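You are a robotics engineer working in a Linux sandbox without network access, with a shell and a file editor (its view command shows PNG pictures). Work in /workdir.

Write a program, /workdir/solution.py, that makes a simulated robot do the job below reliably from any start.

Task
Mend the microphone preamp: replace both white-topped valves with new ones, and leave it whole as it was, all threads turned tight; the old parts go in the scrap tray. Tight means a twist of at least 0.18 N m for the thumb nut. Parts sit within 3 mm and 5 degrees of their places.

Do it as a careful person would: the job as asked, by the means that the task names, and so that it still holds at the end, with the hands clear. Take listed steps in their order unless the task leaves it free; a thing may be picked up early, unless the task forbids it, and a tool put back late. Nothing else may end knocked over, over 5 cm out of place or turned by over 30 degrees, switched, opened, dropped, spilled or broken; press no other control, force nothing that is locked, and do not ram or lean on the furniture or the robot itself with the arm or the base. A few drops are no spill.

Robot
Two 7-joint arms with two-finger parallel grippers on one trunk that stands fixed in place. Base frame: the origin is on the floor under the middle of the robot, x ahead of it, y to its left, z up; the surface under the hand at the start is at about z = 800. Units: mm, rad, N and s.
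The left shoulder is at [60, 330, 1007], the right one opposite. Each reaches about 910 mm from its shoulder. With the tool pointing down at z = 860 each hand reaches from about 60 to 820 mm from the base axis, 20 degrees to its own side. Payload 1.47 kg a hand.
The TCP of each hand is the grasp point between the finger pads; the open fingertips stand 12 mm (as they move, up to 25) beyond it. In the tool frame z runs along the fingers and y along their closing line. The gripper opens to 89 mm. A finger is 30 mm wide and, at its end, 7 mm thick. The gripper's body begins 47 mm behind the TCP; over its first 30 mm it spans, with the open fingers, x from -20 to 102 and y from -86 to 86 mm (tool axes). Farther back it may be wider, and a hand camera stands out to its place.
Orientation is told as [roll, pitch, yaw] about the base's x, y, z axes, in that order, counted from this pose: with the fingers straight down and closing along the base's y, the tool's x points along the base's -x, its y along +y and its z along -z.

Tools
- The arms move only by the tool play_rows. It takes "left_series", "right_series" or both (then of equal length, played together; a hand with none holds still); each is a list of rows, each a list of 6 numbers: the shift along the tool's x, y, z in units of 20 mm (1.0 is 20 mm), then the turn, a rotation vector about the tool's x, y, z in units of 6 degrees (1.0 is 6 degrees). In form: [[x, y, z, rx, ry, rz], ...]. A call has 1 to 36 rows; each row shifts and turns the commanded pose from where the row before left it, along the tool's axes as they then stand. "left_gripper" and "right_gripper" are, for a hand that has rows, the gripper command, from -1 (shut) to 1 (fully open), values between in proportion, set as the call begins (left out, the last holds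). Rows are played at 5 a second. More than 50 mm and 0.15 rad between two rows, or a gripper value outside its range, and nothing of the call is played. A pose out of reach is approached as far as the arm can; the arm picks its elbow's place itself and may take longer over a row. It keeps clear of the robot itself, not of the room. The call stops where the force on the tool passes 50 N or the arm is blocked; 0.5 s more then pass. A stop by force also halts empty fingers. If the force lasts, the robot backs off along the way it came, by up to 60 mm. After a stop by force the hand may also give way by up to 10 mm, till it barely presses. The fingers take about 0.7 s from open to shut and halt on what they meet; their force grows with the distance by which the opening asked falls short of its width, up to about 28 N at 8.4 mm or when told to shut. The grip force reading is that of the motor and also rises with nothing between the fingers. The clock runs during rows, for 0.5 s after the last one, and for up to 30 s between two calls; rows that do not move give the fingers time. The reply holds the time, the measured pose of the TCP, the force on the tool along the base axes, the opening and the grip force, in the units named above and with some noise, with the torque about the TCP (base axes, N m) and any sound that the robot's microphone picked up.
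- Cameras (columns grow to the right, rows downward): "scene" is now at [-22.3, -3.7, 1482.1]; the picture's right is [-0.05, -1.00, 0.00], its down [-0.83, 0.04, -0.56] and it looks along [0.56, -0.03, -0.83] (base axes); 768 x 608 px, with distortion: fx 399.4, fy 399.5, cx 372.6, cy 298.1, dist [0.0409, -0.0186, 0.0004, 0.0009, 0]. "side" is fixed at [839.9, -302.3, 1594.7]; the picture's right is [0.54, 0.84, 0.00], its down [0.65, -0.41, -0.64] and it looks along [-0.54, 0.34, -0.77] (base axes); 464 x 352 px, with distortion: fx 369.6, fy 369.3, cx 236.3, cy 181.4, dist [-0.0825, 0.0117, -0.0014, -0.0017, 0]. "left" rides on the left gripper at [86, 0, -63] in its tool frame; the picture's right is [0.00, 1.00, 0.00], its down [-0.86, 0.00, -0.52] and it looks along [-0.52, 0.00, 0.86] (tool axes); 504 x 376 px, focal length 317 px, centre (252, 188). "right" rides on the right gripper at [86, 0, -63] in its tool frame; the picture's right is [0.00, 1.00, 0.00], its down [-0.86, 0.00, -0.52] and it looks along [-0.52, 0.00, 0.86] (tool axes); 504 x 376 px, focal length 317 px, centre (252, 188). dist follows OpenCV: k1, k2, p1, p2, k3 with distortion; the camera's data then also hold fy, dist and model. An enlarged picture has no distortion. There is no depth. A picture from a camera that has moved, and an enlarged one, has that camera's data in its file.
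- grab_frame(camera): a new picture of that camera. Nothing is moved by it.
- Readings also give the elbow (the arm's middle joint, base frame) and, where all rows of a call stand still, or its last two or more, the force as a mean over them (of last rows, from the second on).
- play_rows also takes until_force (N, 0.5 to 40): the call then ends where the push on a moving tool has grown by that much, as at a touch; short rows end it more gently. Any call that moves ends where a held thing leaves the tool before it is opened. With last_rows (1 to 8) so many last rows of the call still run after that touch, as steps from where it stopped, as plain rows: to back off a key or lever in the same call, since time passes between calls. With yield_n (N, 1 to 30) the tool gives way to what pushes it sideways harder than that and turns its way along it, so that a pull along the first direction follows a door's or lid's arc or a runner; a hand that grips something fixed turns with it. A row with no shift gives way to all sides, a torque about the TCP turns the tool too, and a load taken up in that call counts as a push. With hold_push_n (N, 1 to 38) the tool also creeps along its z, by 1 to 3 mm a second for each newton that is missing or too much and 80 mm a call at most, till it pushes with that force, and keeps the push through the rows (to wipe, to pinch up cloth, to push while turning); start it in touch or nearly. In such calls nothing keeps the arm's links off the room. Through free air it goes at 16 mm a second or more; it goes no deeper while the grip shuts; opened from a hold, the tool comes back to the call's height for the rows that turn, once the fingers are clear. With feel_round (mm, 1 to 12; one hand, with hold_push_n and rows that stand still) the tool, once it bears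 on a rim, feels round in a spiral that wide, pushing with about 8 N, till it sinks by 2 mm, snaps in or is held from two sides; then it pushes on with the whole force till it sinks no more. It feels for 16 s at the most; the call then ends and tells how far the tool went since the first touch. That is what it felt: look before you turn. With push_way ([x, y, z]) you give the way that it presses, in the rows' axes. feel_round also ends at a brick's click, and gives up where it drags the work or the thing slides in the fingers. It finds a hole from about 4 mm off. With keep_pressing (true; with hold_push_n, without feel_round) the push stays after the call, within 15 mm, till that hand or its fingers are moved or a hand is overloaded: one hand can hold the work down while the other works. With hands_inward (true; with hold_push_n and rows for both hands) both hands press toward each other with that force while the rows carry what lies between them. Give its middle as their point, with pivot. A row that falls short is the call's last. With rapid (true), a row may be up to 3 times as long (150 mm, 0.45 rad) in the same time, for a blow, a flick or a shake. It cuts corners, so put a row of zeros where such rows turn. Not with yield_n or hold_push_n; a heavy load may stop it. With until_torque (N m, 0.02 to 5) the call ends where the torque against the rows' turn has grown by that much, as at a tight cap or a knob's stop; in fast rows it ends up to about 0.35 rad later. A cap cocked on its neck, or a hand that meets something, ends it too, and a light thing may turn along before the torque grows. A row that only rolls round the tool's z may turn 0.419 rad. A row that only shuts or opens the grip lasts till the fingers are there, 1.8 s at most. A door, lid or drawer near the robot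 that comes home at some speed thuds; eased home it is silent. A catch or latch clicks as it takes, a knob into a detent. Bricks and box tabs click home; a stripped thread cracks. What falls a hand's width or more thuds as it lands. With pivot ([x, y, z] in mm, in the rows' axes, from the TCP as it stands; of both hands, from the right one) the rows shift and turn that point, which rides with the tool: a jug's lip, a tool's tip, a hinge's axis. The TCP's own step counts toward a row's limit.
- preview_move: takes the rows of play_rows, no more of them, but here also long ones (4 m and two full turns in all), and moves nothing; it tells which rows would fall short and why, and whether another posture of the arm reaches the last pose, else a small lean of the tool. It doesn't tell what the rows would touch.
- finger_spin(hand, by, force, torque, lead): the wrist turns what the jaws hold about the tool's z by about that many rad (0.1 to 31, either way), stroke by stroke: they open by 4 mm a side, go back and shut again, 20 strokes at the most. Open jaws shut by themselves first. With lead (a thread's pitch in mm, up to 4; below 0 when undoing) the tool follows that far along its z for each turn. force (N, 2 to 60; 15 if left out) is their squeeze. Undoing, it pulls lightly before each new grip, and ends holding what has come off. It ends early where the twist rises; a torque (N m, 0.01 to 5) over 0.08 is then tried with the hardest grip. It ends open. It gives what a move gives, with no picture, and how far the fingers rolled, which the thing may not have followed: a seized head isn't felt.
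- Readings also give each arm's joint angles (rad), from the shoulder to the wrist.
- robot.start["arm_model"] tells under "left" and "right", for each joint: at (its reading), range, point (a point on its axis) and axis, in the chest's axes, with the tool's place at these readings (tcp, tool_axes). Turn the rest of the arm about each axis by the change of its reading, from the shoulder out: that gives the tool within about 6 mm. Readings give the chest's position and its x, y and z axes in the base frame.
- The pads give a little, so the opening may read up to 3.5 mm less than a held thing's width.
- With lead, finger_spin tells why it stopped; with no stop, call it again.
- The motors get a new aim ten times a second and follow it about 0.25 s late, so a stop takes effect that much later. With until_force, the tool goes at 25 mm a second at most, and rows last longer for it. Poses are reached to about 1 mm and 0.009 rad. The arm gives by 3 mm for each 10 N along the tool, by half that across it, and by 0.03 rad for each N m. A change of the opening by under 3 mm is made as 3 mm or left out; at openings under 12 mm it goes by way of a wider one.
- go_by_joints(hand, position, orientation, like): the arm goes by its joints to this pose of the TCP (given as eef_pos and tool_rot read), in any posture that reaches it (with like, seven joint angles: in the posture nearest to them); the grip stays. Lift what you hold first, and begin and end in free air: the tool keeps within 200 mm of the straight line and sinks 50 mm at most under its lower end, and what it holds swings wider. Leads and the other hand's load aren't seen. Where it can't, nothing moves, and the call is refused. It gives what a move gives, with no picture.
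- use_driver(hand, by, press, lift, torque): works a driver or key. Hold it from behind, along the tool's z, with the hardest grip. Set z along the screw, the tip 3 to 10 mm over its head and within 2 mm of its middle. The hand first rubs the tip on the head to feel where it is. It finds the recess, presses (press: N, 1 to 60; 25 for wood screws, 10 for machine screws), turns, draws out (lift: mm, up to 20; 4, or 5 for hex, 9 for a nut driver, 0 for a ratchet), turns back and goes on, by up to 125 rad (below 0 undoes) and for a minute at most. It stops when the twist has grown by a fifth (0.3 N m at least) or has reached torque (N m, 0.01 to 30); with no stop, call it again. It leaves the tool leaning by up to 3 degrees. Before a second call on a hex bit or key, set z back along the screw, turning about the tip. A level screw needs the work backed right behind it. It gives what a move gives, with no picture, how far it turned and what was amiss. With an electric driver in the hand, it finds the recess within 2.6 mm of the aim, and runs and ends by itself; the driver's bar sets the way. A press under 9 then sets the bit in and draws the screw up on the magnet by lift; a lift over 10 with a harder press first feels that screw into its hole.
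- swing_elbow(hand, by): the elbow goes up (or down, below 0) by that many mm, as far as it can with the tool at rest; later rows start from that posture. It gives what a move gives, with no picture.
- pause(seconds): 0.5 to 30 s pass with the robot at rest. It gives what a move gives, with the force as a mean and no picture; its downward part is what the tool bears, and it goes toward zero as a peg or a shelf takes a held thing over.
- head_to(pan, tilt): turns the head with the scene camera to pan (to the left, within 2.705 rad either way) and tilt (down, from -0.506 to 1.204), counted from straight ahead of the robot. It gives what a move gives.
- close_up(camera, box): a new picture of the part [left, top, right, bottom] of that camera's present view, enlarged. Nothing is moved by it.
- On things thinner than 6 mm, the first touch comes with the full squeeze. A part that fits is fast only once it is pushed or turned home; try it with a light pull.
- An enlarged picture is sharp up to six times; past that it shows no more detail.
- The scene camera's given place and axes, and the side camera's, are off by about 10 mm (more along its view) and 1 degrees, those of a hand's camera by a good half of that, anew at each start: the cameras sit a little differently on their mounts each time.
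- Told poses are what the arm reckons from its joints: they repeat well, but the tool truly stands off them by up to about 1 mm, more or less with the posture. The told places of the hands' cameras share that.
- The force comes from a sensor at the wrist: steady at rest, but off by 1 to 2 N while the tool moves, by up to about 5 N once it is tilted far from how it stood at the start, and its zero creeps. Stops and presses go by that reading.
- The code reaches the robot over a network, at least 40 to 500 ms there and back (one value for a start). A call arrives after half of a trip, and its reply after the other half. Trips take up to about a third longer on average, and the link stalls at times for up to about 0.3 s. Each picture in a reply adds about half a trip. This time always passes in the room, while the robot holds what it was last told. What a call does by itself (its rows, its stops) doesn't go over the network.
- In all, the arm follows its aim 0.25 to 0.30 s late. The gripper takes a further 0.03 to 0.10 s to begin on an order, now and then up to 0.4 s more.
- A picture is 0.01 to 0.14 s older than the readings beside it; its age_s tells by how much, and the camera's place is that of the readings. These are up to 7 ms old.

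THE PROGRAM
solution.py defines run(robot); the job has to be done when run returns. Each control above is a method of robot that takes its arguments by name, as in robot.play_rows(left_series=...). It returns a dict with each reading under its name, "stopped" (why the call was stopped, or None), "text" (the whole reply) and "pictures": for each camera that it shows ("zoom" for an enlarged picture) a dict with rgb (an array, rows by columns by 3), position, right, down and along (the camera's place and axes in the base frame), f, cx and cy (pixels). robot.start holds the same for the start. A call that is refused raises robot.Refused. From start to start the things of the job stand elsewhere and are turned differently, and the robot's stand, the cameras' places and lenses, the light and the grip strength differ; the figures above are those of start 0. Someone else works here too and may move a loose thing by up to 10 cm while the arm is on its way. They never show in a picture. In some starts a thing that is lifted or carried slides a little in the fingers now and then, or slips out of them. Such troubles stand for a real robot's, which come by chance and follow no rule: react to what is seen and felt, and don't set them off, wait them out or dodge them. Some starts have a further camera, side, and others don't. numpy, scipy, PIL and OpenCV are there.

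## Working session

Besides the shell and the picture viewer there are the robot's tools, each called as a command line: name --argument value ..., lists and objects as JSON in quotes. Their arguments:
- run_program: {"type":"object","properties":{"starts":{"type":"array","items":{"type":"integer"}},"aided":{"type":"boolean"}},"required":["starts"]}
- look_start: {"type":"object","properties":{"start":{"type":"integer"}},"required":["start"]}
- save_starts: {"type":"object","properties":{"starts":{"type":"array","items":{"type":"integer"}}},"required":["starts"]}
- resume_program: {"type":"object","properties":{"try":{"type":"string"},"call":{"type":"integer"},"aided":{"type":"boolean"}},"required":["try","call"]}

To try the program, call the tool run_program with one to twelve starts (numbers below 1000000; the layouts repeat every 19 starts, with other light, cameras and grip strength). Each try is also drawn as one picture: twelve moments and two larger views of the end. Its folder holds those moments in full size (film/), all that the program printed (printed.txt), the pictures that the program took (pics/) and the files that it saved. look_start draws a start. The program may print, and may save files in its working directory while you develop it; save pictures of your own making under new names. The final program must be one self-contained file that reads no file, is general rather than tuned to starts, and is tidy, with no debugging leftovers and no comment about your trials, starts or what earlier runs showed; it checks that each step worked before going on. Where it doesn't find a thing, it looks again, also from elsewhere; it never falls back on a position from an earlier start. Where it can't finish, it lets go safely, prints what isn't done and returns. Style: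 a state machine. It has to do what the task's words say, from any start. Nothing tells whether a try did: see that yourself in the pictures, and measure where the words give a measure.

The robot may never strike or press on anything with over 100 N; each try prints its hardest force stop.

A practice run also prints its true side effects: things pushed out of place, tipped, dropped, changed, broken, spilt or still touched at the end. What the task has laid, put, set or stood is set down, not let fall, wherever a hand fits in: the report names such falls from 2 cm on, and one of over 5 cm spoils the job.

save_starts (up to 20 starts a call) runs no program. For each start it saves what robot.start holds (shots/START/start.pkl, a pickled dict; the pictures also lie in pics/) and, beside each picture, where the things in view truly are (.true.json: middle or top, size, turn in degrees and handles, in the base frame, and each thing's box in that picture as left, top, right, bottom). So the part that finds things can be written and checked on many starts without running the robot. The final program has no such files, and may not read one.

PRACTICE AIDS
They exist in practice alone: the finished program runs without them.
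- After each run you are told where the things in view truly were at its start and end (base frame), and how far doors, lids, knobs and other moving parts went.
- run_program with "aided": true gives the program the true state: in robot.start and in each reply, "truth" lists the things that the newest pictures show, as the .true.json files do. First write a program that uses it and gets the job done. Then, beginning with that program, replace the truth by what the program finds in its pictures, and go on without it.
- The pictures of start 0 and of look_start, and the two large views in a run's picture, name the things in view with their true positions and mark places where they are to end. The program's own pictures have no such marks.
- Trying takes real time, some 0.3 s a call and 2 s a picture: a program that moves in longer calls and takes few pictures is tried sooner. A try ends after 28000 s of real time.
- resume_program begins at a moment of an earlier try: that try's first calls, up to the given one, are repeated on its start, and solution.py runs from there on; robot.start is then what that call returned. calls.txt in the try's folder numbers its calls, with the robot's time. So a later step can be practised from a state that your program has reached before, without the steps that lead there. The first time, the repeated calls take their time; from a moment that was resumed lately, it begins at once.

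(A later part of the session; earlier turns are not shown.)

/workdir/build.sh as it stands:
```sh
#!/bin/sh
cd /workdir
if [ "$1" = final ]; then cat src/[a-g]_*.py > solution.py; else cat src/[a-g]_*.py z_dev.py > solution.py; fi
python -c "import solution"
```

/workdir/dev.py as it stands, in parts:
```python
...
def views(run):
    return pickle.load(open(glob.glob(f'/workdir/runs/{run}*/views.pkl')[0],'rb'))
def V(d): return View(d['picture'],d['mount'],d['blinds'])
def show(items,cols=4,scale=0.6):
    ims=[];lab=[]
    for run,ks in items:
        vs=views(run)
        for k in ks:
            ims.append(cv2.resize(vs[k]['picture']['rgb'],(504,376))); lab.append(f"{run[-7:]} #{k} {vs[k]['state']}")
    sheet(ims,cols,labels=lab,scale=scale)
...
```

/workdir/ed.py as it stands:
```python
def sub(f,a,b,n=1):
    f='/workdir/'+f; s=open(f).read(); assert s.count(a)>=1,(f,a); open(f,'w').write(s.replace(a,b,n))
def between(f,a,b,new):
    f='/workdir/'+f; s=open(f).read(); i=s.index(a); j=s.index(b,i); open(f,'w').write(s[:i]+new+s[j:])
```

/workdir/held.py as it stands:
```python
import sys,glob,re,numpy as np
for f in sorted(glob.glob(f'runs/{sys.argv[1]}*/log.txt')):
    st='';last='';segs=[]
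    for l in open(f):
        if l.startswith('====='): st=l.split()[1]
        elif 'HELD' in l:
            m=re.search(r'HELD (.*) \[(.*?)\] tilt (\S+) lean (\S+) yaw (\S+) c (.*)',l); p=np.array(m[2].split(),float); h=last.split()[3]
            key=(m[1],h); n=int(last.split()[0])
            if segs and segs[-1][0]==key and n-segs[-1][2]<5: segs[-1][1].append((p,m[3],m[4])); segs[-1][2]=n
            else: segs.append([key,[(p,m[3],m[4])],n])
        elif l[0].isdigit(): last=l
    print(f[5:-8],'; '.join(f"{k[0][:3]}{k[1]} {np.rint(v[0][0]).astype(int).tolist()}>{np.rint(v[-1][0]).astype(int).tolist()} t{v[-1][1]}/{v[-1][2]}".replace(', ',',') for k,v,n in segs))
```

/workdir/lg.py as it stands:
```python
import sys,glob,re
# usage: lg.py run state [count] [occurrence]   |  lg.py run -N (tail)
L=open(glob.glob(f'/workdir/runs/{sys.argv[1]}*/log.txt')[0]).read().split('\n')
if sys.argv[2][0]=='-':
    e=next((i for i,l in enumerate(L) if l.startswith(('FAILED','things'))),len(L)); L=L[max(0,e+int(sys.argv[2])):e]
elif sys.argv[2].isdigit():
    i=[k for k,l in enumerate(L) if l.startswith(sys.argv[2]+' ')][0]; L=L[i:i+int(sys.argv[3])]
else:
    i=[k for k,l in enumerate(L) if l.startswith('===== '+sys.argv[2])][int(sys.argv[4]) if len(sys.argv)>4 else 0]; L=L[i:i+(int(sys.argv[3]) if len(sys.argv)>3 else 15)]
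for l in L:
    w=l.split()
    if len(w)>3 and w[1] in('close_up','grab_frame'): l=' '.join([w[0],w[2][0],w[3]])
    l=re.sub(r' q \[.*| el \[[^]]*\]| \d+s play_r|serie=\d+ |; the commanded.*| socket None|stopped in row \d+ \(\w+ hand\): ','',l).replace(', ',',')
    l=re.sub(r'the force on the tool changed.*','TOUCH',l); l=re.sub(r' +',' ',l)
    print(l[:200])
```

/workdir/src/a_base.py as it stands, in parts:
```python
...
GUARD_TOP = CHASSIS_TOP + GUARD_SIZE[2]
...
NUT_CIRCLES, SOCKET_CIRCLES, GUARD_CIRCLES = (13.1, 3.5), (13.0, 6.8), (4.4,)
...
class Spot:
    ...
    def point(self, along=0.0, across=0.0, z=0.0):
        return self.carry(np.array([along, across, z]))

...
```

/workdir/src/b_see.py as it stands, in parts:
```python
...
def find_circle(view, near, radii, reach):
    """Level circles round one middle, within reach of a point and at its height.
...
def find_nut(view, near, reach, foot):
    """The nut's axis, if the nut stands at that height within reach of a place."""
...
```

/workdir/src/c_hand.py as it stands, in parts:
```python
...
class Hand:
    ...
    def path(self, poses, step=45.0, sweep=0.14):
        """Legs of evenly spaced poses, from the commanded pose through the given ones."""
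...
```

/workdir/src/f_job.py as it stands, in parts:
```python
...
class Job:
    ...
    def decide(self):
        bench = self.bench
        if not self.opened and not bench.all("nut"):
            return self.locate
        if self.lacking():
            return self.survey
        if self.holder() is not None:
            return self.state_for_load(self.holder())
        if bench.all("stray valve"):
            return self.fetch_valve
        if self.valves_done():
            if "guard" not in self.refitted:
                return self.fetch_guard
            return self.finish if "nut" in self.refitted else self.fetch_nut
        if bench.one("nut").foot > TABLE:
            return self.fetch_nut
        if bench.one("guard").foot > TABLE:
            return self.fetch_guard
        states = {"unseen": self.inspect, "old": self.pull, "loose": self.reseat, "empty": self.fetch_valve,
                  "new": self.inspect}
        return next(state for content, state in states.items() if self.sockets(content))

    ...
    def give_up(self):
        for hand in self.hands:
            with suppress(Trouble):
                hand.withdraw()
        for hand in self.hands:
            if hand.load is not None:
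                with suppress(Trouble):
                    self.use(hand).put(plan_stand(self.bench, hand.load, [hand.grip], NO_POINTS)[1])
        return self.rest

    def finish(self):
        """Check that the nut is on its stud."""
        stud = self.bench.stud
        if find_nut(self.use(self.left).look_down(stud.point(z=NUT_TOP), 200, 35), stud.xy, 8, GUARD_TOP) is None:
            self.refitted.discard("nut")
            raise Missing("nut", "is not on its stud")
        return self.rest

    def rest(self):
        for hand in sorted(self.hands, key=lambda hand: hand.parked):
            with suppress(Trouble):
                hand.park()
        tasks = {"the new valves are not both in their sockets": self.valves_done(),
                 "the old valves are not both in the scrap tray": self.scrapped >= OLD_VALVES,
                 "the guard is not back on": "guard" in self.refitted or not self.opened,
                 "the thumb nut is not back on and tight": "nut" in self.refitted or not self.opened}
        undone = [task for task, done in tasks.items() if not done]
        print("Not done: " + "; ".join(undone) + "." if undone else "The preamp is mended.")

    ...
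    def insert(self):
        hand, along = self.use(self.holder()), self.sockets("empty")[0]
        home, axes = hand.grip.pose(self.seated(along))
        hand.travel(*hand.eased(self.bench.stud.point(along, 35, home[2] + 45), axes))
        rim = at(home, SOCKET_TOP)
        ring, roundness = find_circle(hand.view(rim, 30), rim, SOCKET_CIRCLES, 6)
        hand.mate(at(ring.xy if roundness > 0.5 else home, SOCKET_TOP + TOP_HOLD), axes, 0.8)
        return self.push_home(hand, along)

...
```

run_program --starts '[52]' --aided true

```text
start 52: the program ran to its end; ended at 3869 s after 862 calls; force stops 0; side effects: none; picture: runs/021_start52/film.png
truly, at the start (base frame, mm): microphone preamp middle [453.0, -2.0, 869.0], turned 180.0 degrees; valve guard middle [453.0, 22.0, 889.0], turned 180.0 degrees; silver-topped valve middle [620.0, 105.0, 811.0], turned 83.0 degrees; silver-topped valve middle [480.0, 22.0, 884.0], turned 180.0 degrees; silver-topped valve middle [484.0, 99.0, 811.0], turned 131.0 degrees; silver-topped valve middle [384.0, 23.0, 884.0], turned 180.0 degrees; thumb nut middle [453.0, 22.0, 934.0], turned 180.0 degrees; white-topped valve middle [522.0, 22.0, 884.0], turned 180.0 degrees; white-topped valve middle [426.0, 22.0, 884.0], turned 180.0 degrees; scrap tray top [394.0, 137.0, 803.0], turned 180.0 degrees; soldering iron middle [402.0, -252.0, 841.0], turned -90.0 degrees; scrap tray middle [394.0, 137.0, 815.0], turned 180.0 degrees; soldering iron cord middle [347.0, -220.0, 809.0]; soldering iron rest middle [400.0, -250.0, 825.0], turned -90.0 degrees; circuit board middle [560.0, -170.0, 850.0], turned 180.0 degrees; circuit board holder middle [560.0, -170.0, 823.0], turned 180.0 degrees
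truly, at the end (base frame, mm): microphone preamp middle [453.0, -1.0, 869.0], turned 180.0 degrees; valve guard middle [453.0, 24.0, 889.0], turned 180.0 degrees; silver-topped valve middle [426.0, 23.0, 884.0], turned 180.0 degrees; silver-topped valve middle [522.0, 23.0, 884.0], turned 17.0 degrees; thumb nut middle [453.0, 23.0, 934.0], turned -67.0 degrees; white-topped valve middle [368.0, 134.0, 814.0], turned 159.0 degrees; white-topped valve middle [405.0, 133.0, 814.0], turned 160.0 degrees; scrap tray top [394.0, 137.0, 803.0], turned 180.0 degrees; soldering iron middle [402.0, -252.0, 841.0], turned -90.0 degrees; soldering iron cord middle [347.0, -220.0, 809.0]; soldering iron rest middle [400.0, -250.0, 825.0], turned -90.0 degrees; tip temperature knob middle [402.0, -401.0, 846.0], turned to 0.0 degrees (shut 0.0, open 270.0); soldering station power switch middle [470.0, -399.0, 841.0], turned to -0.0 degrees (shut 0.0, open 48.0); soldering station middle [430.0, -480.0, 857.0], turned 180.0 degrees; scrap tray middle [394.0, 137.0, 815.0], turned 180.0 degrees; circuit board middle [560.0, -170.0, 850.0], turned 180.0 degrees
truly, parts that move: tip temperature knob turns from 0 (shut) to 270 (open) degrees: 0 at the start, 0 to 0 on the way, 0 at the end; lead tester test button slides from 0 (shut) to 3 (open) mm: -0 at the start, -0 to -0 on the way, -0 at the end; soldering station power switch turns from 0 (shut) to 48 (open) degrees: -0 at the start, -0 to -0 on the way, -0 at the end
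fetch_valve: the valve was not between the fingers
finish: the nut is not on its stud
finish: the nut is not on its stud
finish: the nut is not on its stud
finish: the nut is not on its stud
finish: the nut is not on its stud
finish: the nut is not on its stud
finish: the nut is not on its stud
Not done: the thumb nut is not back on and tight.
```

```bash
cd /workdir; grep -E "=====|TROUBLE|BUG" runs/021_start52/log.txt | sed 's/===== //; s/ call / /' | tr '\n' ';' | cut -c1-2500; echo; python held.py 021
```

```text
locate 0 uuuu;calibrate 1 uuuu;survey 52 uuuu;fetch_nut 73 uuuu;stow_nut 86 uuuu;fetch_guard 100 uuuu;stow_guard 114 uuuu;inspect 128 uuuu;pull 136 soso;scrap 144 seso;check_tray 165 seso;pull 170 seso;scrap 178 sese;check_tray 201 sese;fetch_valve 206 sese;hand_over 218 sese;insert 243 sese;fetch_valve 283 snse;make_room 283 snse;survey 296 snse;fetch_valve 314 snse;lay_aside 329 snse;fetch_valve 341 snse;TROUBLE the valve was not between the fingers;recover 356 snse;inspect 358 snse;survey 363 ssse;fetch_valve 381 ssse;hand_over 391 ssse;insert 415 ssse;inspect 457 sssn;fetch_guard 465 ssss;fit_guard 476 ssss;fetch_nut 499 ssss;screw_on 509 ssss;finish 539 ssss;TROUBLE the nut is not on its stud;recover 543 ssss;inspect 545 ssss;fetch_nut 547 ssss;screw_on 560 ssss;finish 586 ssss;TROUBLE the nut is not on its stud;recover 589 ssss;inspect 591 ssss;fetch_nut 593 ssss;screw_on 606 ssss;finish 635 ssss;TROUBLE the nut is not on its stud;recover 639 ssss;inspect 641 ssss;fetch_nut 643 ssss;screw_on 656 ssss;finish 688 ssss;TROUBLE the nut is not on its stud;recover 692 ssss;inspect 694 ssss;fetch_nut 696 ssss;screw_on 709 ssss;finish 741 ssss;TROUBLE the nut is not on its stud;recover 745 ssss;inspect 747 ssss;fetch_nut 749 ssss;screw_on 762 ssss;finish 794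 ssss;TROUBLE the nut is not on its stud;recover 798 ssss;inspect 800 ssss;fetch_nut 802 ssss;screw_on 820 ssss;finish 852 ssss;TROUBLE the nut is not on its stud;give_up 856 ssss;rest 858 ssss;

021_start52 nutl [0,1,23]>[0,0,23] t1/0; guar [-5,0,36]>[-5,0,36] t0/12; oldl [0,0,24]>[2,0,25] t45/45; oldl [0,1,25]>[0,0,24] t30/30; vall [21,-1,18]>[21,0,17] t45/45; uprr [0,0,25]>[1,0,25] t1/0; valr [8,0,19]>[7,0,18] t90/10; vall [22,0,20]>[23,0,20] t45/45; uprr [1,0,23]>[1,0,23] t0/0; gual [-6,0,36]>[-7,0,36] t0/12; nutl [0,1,21]>[0,0,21] t1/0; nutl [0,1,22]>[0,1,22] t1/1; nutl [1,-1,21]>[0,1,22] t1/0; nutl [0,-1,22]>[0,1,21] t1/0; nutl [0,-1,22]>[0,1,22] t1/0; nutl [0,-1,22]>[-1,0,22] t0/0; nutl [-1,-1,27]>[-1,1,27] t1/0
```

```bash
cd /workdir && python lg.py 021_start52 lay_aside 34; grep -E "^(33[0-9]|34[0-9]|35[0-9]|36[0-9]|37[0-9]|38[0-5]) (close|grab)" runs/021_start52/log.txt | cut -c1-260; python lg.py 021_start52 screw_on 50 | grep -v HELD; python - <<'EOF'
import sys; sys.path.insert(0,'/workdir')
from dev import *
vs=views('021_start52')
K=[k for k,d in enumerate(vs) if d['state'] in('finish','fetch_valve','hand_over','scrap','check_tray','insert')][:16]
show([('021_start52',K)],4,0.6)
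d=[d for d in vs if d['state']=='finish'][0]
for r in (8,20,30): print(r,find_nut(V(d),np.array(d['stud'][:2]),r,GUARD_TOP))
EOF
```

```text
===== lay_aside call 329 snse
330 r [567.3,68.1,894.1] w 21.8 F [-0.6,0.2,0.0] 
 HELD valve [ 6.9 0.2 19.3] tilt 89 lean 9 yaw -44 c [567.0,72.0,874.0]
332 r [607.8,53.9,854.3] w 21.8 F [-0.4,0.2,-0.1] 
 HELD valve [ 7.4 0.1 18.3] tilt 90 lean 10 yaw -50 c [608.0,58.0,835.0]
334 r [607.8,54.2,854.6] w 21.8 F [-0.4,0.3,-0.1] 
 HELD valve [ 7.1 0.1 18.7] tilt 90 lean 10 yaw -50 c [608.0,58.0,835.0]
336 r force=2.5 [607.9,53.8,830.3] w 21.8 F [-0.3,-0.2,0.6] TOUCH
 HELD valve [ 7.4 -0. 18.3] tilt 90 lean 10 yaw -54 c [608.0,58.0,811.0]
338 r force=2.5 [607.9,53.8,830.3] w 21.8 F [-0.4,-0.2,0.6] TOUCH
 HELD valve [ 7.4 -0. 18.3] tilt 90 lean 10 yaw -54 c [608.0,58.0,811.0]
340 r gripp=-0.35 [608.0,53.8,830.3] w 29.1 F [-0.4,-0.1,0.4] 
341 r [607.3,60.9,869.3] w 29.1 F [-0.4,-0.2,0.1] 
===== fetch_valve call 341 snse
342 r gripp=1.0 [516.1,-14.5,965.5] w 89.0 F [0.2,0.0,-0.1] 
343 r gripp=1.0 [333.4,-163.9,1056.4] w 89.0 F [-0.4,-0.5,0.5] 
344 716s swing_ r by=-33.81 [333.1,-163.7,1057.2] w 89.0 F [-0.4,-0.2,0.3] 
345 r gripp=1.0 [239.9,-237.3,1099.4] w 89.0 F [-0.5,0.0,0.1] 
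346 719s go_by_ r [240.1,-237.2,1099.5] w 89.0 F [-0.3,-0.1,0.4] 
347 l gripp=0.57 [395.3,286.9,1028.4] w 70.1 F [-0.2,-0.4,-0.1] 
348 l gripp=0.57 [555.2,115.9,921.3] w 70.1 F [0.1,-0.3,0.1] 
349 l gripp=0.57 [607.7,59.4,885.7] w 70.1 F [0.1,-0.4,-0.3] 
350 l #38
351 l gripp=-0.24 [612.1,45.2,856.5] w 33.9 F [0.1,0.0,-0.7] 
352 l [612.2,45.1,857.3] w 33.9 F [-0.1,-0.3,-0.3] 
353 l [612.1,45.2,857.3] w 33.9 F [0.1,-0.3,-0.2] 
354 l force=4.0 [612.5,40.2,829.9] w 33.9 F [0.1,-0.4,-0.3] 
355 l gripp=-1.0 [612.6,40.3,829.9] w 0.0 F [0.2,-0.5,-0.3] 
356 l gripp=-0.24 [612.6,40.3,829.9] w 33.9 F [0.1,-0.4,-0.2] 
TROUBLE the valve was not between the fingers
===== recover call 356 snse
357 l gripp=-0.1 [612.6,40.3,829.9] w 40.0 F [0.2,-0.5,0.0] 
358 l [611.9,49.0,879.7] w 40.0 F [0.2,-0.4,-0.3] 
===== inspect call 358 snse
350 close_up left #38 microppre[453,-2,869]y180.0t0 valvegua[689,-14,837]y180.0t0 silverval[426,22,884]y179.0t1 silverval[611,58,810]y0.0t90 thumbnut[687,130,807]y-11.0t0 valvehol[563,136,808]y-180.0t0 scraptra[394,137,815]y180.0t0
363 close_up left #39 microppre[453,-2,869]y180.0t0 valvegua[689,-14,837]y180.0t0 silverval[426,22,884]y179.0t1 silverval[480,22,884]y180.0t0 silverval[633,80,811]y134.0t90 silverval[384,23,884]y180.0t0 thumbnut[687,130,807]y-11.0t0 white-val[368,134,814]y159.
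366 grab_frame left #40 microppre[453,-2,869]y180.0t0 valvegua[689,-14,837]y180.0t0 silverval[426,22,884]y179.0t1 silverval[480,22,884]y180.0t0 silverval[633,80,811]y134.0t90 silverval[384,23,884]y180.0t0 thumbnut[687,130,807]y-11.0t0 white-val[368,134,814]y15
369 grab_frame left #41 microppre[453,-2,869]y180.0t0 valvegua[689,-14,837]y180.0t0 silverval[426,22,884]y179.0t1 silverval[480,22,884]y180.0t0 silverval[633,80,811]y134.0t90 silverval[384,23,884]y180.0t0 thumbnut[687,130,807]y-11.0t0 white-val[368,134,814]y15
372 grab_frame left #42 microppre[453,-2,869]y180.0t0 valvegua[689,-14,837]y180.0t0 silverval[426,22,884]y179.0t1 silverval[480,22,884]y180.0t0 silverval[633,80,811]y134.0t90 silverval[384,23,884]y180.0t0 thumbnut[687,130,807]y-11.0t0 white-val[368,134,814]y15
375 grab_frame left #43 microppre[453,-2,869]y180.0t0 valvegua[689,-14,837]y180.0t0 silverval[426,22,884]y179.0t1 silverval[480,22,884]y180.0t0 silverval[633,80,811]y134.0t90 silverval[384,23,884]y180.0t0 thumbnut[687,130,807]y-11.0t0 white-val[368,134,814]y15
378 grab_frame left #44 microppre[453,-2,869]y180.0t0 valvegua[689,-14,837]y180.0t0 silverval[426,22,884]y179.0t1 silverval[480,22,884]y180.0t0 silverval[633,80,811]y134.0t90 silverval[384,23,884]y180.0t0 thumbnut[687,130,807]y-11.0t0 white-val[368,134,814]y15
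381 close_up left #45 microppre[453,-2,869]y180.0t0 valvegua[689,-14,837]y180.0t0 silverval[426,22,884]y179.0t1 silverval[633,80,811]y134.0t90 thumbnut[687,130,807]y-11.0t0 valvehol[563,136,808]y-180.0t0 scraptra[394,137,815]y180.0t0
385 close_up left #46 microppre[453,-2,869]y180.0t0 valvegua[689,-14,837]y180.0t0 silverval[426,22,884]y179.0t1 silverval[633,80,811]y134.0t90 thumbnut[687,130,807]y-11.0t0 valvehol[563,136,808]y-180.0t0 scraptra[394,137,815]y180.0t0
===== screw_on call 509 ssss
510 l [634.7,106.6,948.9] w 26.2 F [0.2,0.0,-0.6] 
512 l [505.9,46.6,978.2] w 26.2 F [0.3,-0.2,-0.3] 
514 l [453.6,22.5,990.7] w 26.2 F [0.4,-0.2,-0.1] 
516 l [451.1,19.5,977.4] w 26.2 F [0.2,-0.2,-0.3] 
518 l [451.0,19.4,977.7] w 26.2 F [0.3,-0.2,-0.2] 
520 l force=2.5 [450.0,19.1,966.5] w 26.2 F [0.6,-0.4,0.4] TOUCH
522 l force=2.5 [450.1,19.1,966.5] w 26.2 F [0.3,-0.3,0.5] TOUCH
524 l [450.0,19.2,968.9] w 26.2 F [0.2,-0.4,-0.1] 
526 l [453.7,22.6,969.0] w 26.2 F [0.3,-0.3,-0.1] 
528 l [453.5,23.6,968.8] w 26.2 F [0.4,-0.2,-0.2] 
530 l force=2.5 [453.5,23.2,962.9] w 26.2 F [0.4,-0.8,0.0] 
532 l gripp=-0.01 [453.5,23.1,962.7] w 44.5 F [0.3,-0.4,0.1] 
533 l [453.4,23.2,961.5] w 44.5 F [0.3,-0.1,0.1] 
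534 l [453.6,23.3,962.5] w 44.5 F [0.5,-0.1,0.3] 
535 1043s finger l by=31 lead=1.0 force=20 torqu=0.27 [453.8,22.5,959.4] w 39.0 F [0.4,-0.2,0.0] 18.5 
536 1102s finger l by=31 lead=1.0 force=20 torqu=0.27 [453.8,22.4,957.9] w 39.0 F [0.5,-0.2,0.2] 15.708 
537 1135s finger l by=31 lead=1.0 force=20 torqu=0.27 [454.5,22.7,957.3] w 39.7 F [0.4,-0.4,0.4] 3.578 the twist at the wrist rose to the torque asked for
538 l gripp=-0.01 [454.5,22.7,957.3] w 44.5 F [0.3,-0.4,0.4] 
539 l [454.7,22.9,997.3] w 44.5 F [0.5,-0.5,0.2] 
===== finish call 539 ssss
540 l gripp=1.0 [444.9,30.4,1010.4] w 89.0 F [0.4,-0.4,0.1] 
541 l gripp=1.0 [428.1,42.9,1034.3] w 89.0 F [0.9,-0.5,0.3] 
542 l gripp=1.0 [420.6,48.4,1043.2] w 89.0 F [0.9,-0.3,0.3] 
543 l #54
TROUBLE the nut is not on its stud
===== recover call 543 ssss
544 l gripp=1.0 [420.6,48.4,1043.3] w 89.0 F [1.0,-0.4,0.2] 
545 l [400.1,63.8,1085.9] w 89.0 F [0.7,-0.5,0.4] 
===== inspect call 545 ssss
546 l gripp=1.0 [421.4,47.8,1045.4] w 89.0 F [0.7,-0.5,0.3] 
547 l #55
===== fetch_nut call 547 ssss
548 l gripp=0.57 [440.5,33.1,1028.0] w 70.1 F [0.5,-0.5,-0.1] 
549 l gripp=0.57 [453.5,23.4,1016.6] w 70.1 F [0.4,-0.6,0.3] 
550 l #56
551 l gripp=-0.01 [453.8,23.9,976.4] w 44.2 F [0.4,-0.4,0.2] 
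552 l [453.8,23.9,976.5] w 44.2 F [0.6,-0.5,0.2] 
553 l [452.8,22.8,976.6] w 44.2 F [0.6,-0.6,0.2] 
8 None
20 Spot(x=np.float64(452.7177278442936), y=np.float64(23.144284746387875), yaw=0.0)
30 Spot(x=np.float64(452.7177278442936), y=np.float64(23.144284746387875), yaw=0.0)
```

View /workdir/v/m.png

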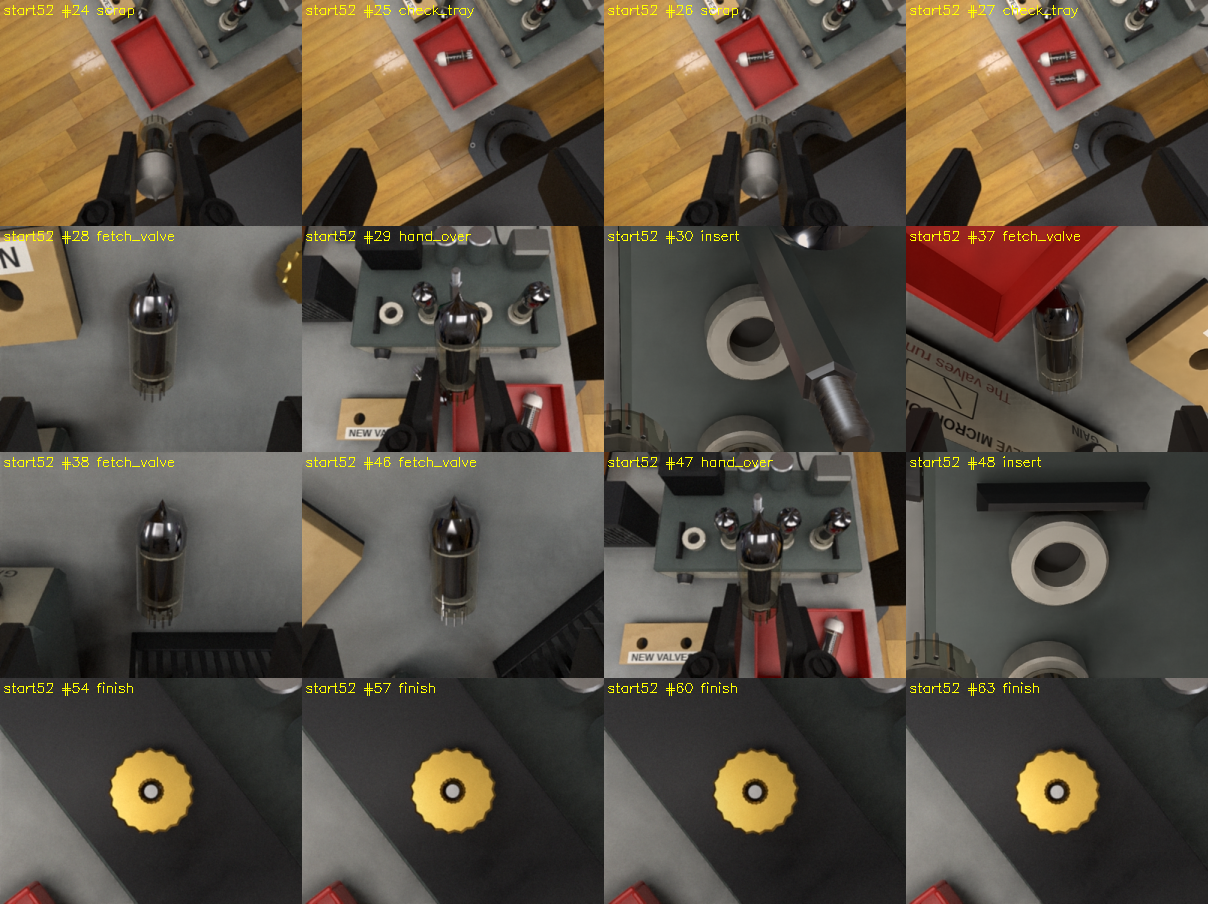

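```bash
cd /workdir && python - <<'EOF'
import sys; sys.path.insert(0,'/workdir')
from dev import *
vs=views('021_start52')
for d in vs:
    if d['state']=='insert': s,q=find_circle(V(d),d['target'],SOCKET_CIRCLES,6); print(s.xy-d['target'][:2],q)
from ed import *
between('src/f_job.py','    def finish(self):','    def rest(self):','')
sub('src/f_job.py','def rest(self)','def finish(self)')
sub('src/f_job.py','return self.rest','return self.finish')
sub('src/f_job.py','self.bench.stud.point(along, 35, home[2] + 45)','self.bench.stud.point(along, 50, home[2] + 45)')
EOF
./build.sh; python lg.py 021_start52 insert 45 | grep -v HELD; python lg.py 021_start52 make_room 16
```

```text
[-0.15  0.11] 0.6745319366455078
[-0.06 -0.51] 0.870173454284668
===== insert call 243 sese
244 l gripp=1.0 [418.2,211.0,1025.6] w 89.0 F [0.2,-0.3,-0.1] 
245 l gripp=1.0 [367.2,286.7,1054.7] w 89.0 F [0.2,-0.7,-0.4] 
246 l gripp=1.0 [315.5,362.5,1084.6] w 89.0 F [0.3,-0.9,-0.1] 
247 l gripp=1.0 [289.7,400.6,1099.2] w 89.0 F [0.2,-0.8,-0.4] 
248 572s go_by_ l [289.8,401.0,1099.2] w 89.0 F [-0.1,-0.6,-0.2] 
249 r [446.6,64.2,970.8] w 21.8 F [-0.5,-0.9,1.6] 
251 r [437.7,60.8,962.1] w 21.8 F [-0.6,0.0,1.3] 
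253 r [429.2,58.7,955.1] w 21.8 F [-0.6,0.1,0.7] 
255 r [426.0,57.8,952.3] w 21.8 F [-0.4,0.1,0.4] 
257 r #30
258 r [425.7,22.8,938.5] w 21.8 F [-0.2,0.3,0.4] 
260 r [425.8,18.5,925.3] w 21.8 F [-0.1,0.5,0.2] 
262 r [425.9,18.9,926.3] w 21.8 F [-0.2,0.4,0.2] 
264 r force=2.5 [426.1,18.0,916.1] w 21.8 F [-0.3,0.1,0.6] TOUCH
266 r force=2.5 [426.2,18.0,916.1] w 21.8 F [-0.4,0.0,0.3] TOUCH
268 r [426.1,17.8,918.7] w 21.8 F [-0.4,-0.1,0.1] 
270 r [425.6,22.2,918.4] w 21.8 F [-0.3,0.1,0.3] 
272 r force=2.5 [425.6,22.3,915.4] w 21.8 F [-0.1,0.2,1.4] TOUCH
274 r force=2.5 [425.2,22.3,915.1] w 21.8 F [0.0,0.3,1.4] TOUCH
276 r n=18 way=[-0.001999998666666933,0.001999994666670934,0.9999960000053335] n=1 [425.5,22.5,909.0] w 21.8 F [-0.6,-0.2,17.5] heard: snap 
278 r [425.3,22.2,909.1] w 21.8 F [4.5,2.3,4.0] 
280 r [425.1,22.1,909.1] w 21.8 F [6.1,3.4,0.4] 
282 r gripp=-0.19 [425.1,22.2,909.1] w 35.8 F [-0.1,0.0,0.3] 
283 r [422.8,21.0,952.6] w 35.8 F [-0.2,0.0,0.3] 
===== fetch_valve call 283 snse
===== make_room call 283 snse
284 r gripp=1.0 [308.2,-141.1,1047.0] w 89.0 F [-0.6,0.2,0.5] 
285 r gripp=1.0 [239.6,-238.2,1103.0] w 89.0 F [-0.1,0.0,0.4] 
===== make_room call 283 snse
284 r gripp=1.0 [308.2,-141.1,1047.0] w 89.0 F [-0.6,0.2,0.5] 
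285 r gripp=1.0 [239.6,-238.2,1103.0] w 89.0 F [-0.1,0.0,0.4] 
286 620s go_by_ r [239.7,-238.1,1103.0] w 89.0 F [-0.1,0.0,0.3] 
287 l gripp=0.26 [363.9,321.4,1023.3] w 56.0 F [0.0,-0.5,-0.2] 
288 l gripp=0.26 [489.0,190.6,898.6] w 56.0 F [-0.1,-0.5,-0.4] 
289 l gripp=0.26 [539.9,136.6,848.4] w 56.0 F [0.0,-0.4,-0.3] 
290 l [539.9,136.7,848.4] w 56.0 F [0.1,-0.5,-0.2] 
291 l [538.6,136.6,848.2] w 56.0 F [-0.1,-0.4,-0.3] 
292 l force=4.0 [538.7,136.9,828.4] w 56.0 F [0.2,-0.5,-0.2] 
293 l gripp=-1.0 [538.8,136.6,828.8] w 45.1 F [0.1,-0.3,-0.3] 
294 l force=8.0 [563.2,136.2,829.8] w 45.1 F [0.1,-0.5,-0.2] 
295 l gripp=0.26 [562.9,136.2,829.7] w 56.0 F [0.1,-0.6,-0.2] 
296 l [562.2,136.1,869.5] w 56.0 F [0.1,-0.4,-0.3] 
===== survey call 296 snse
297 l gripp=1.0 [372.7,98.2,982.1] w 89.0 F [0.8,-0.2,-0.3] 
```

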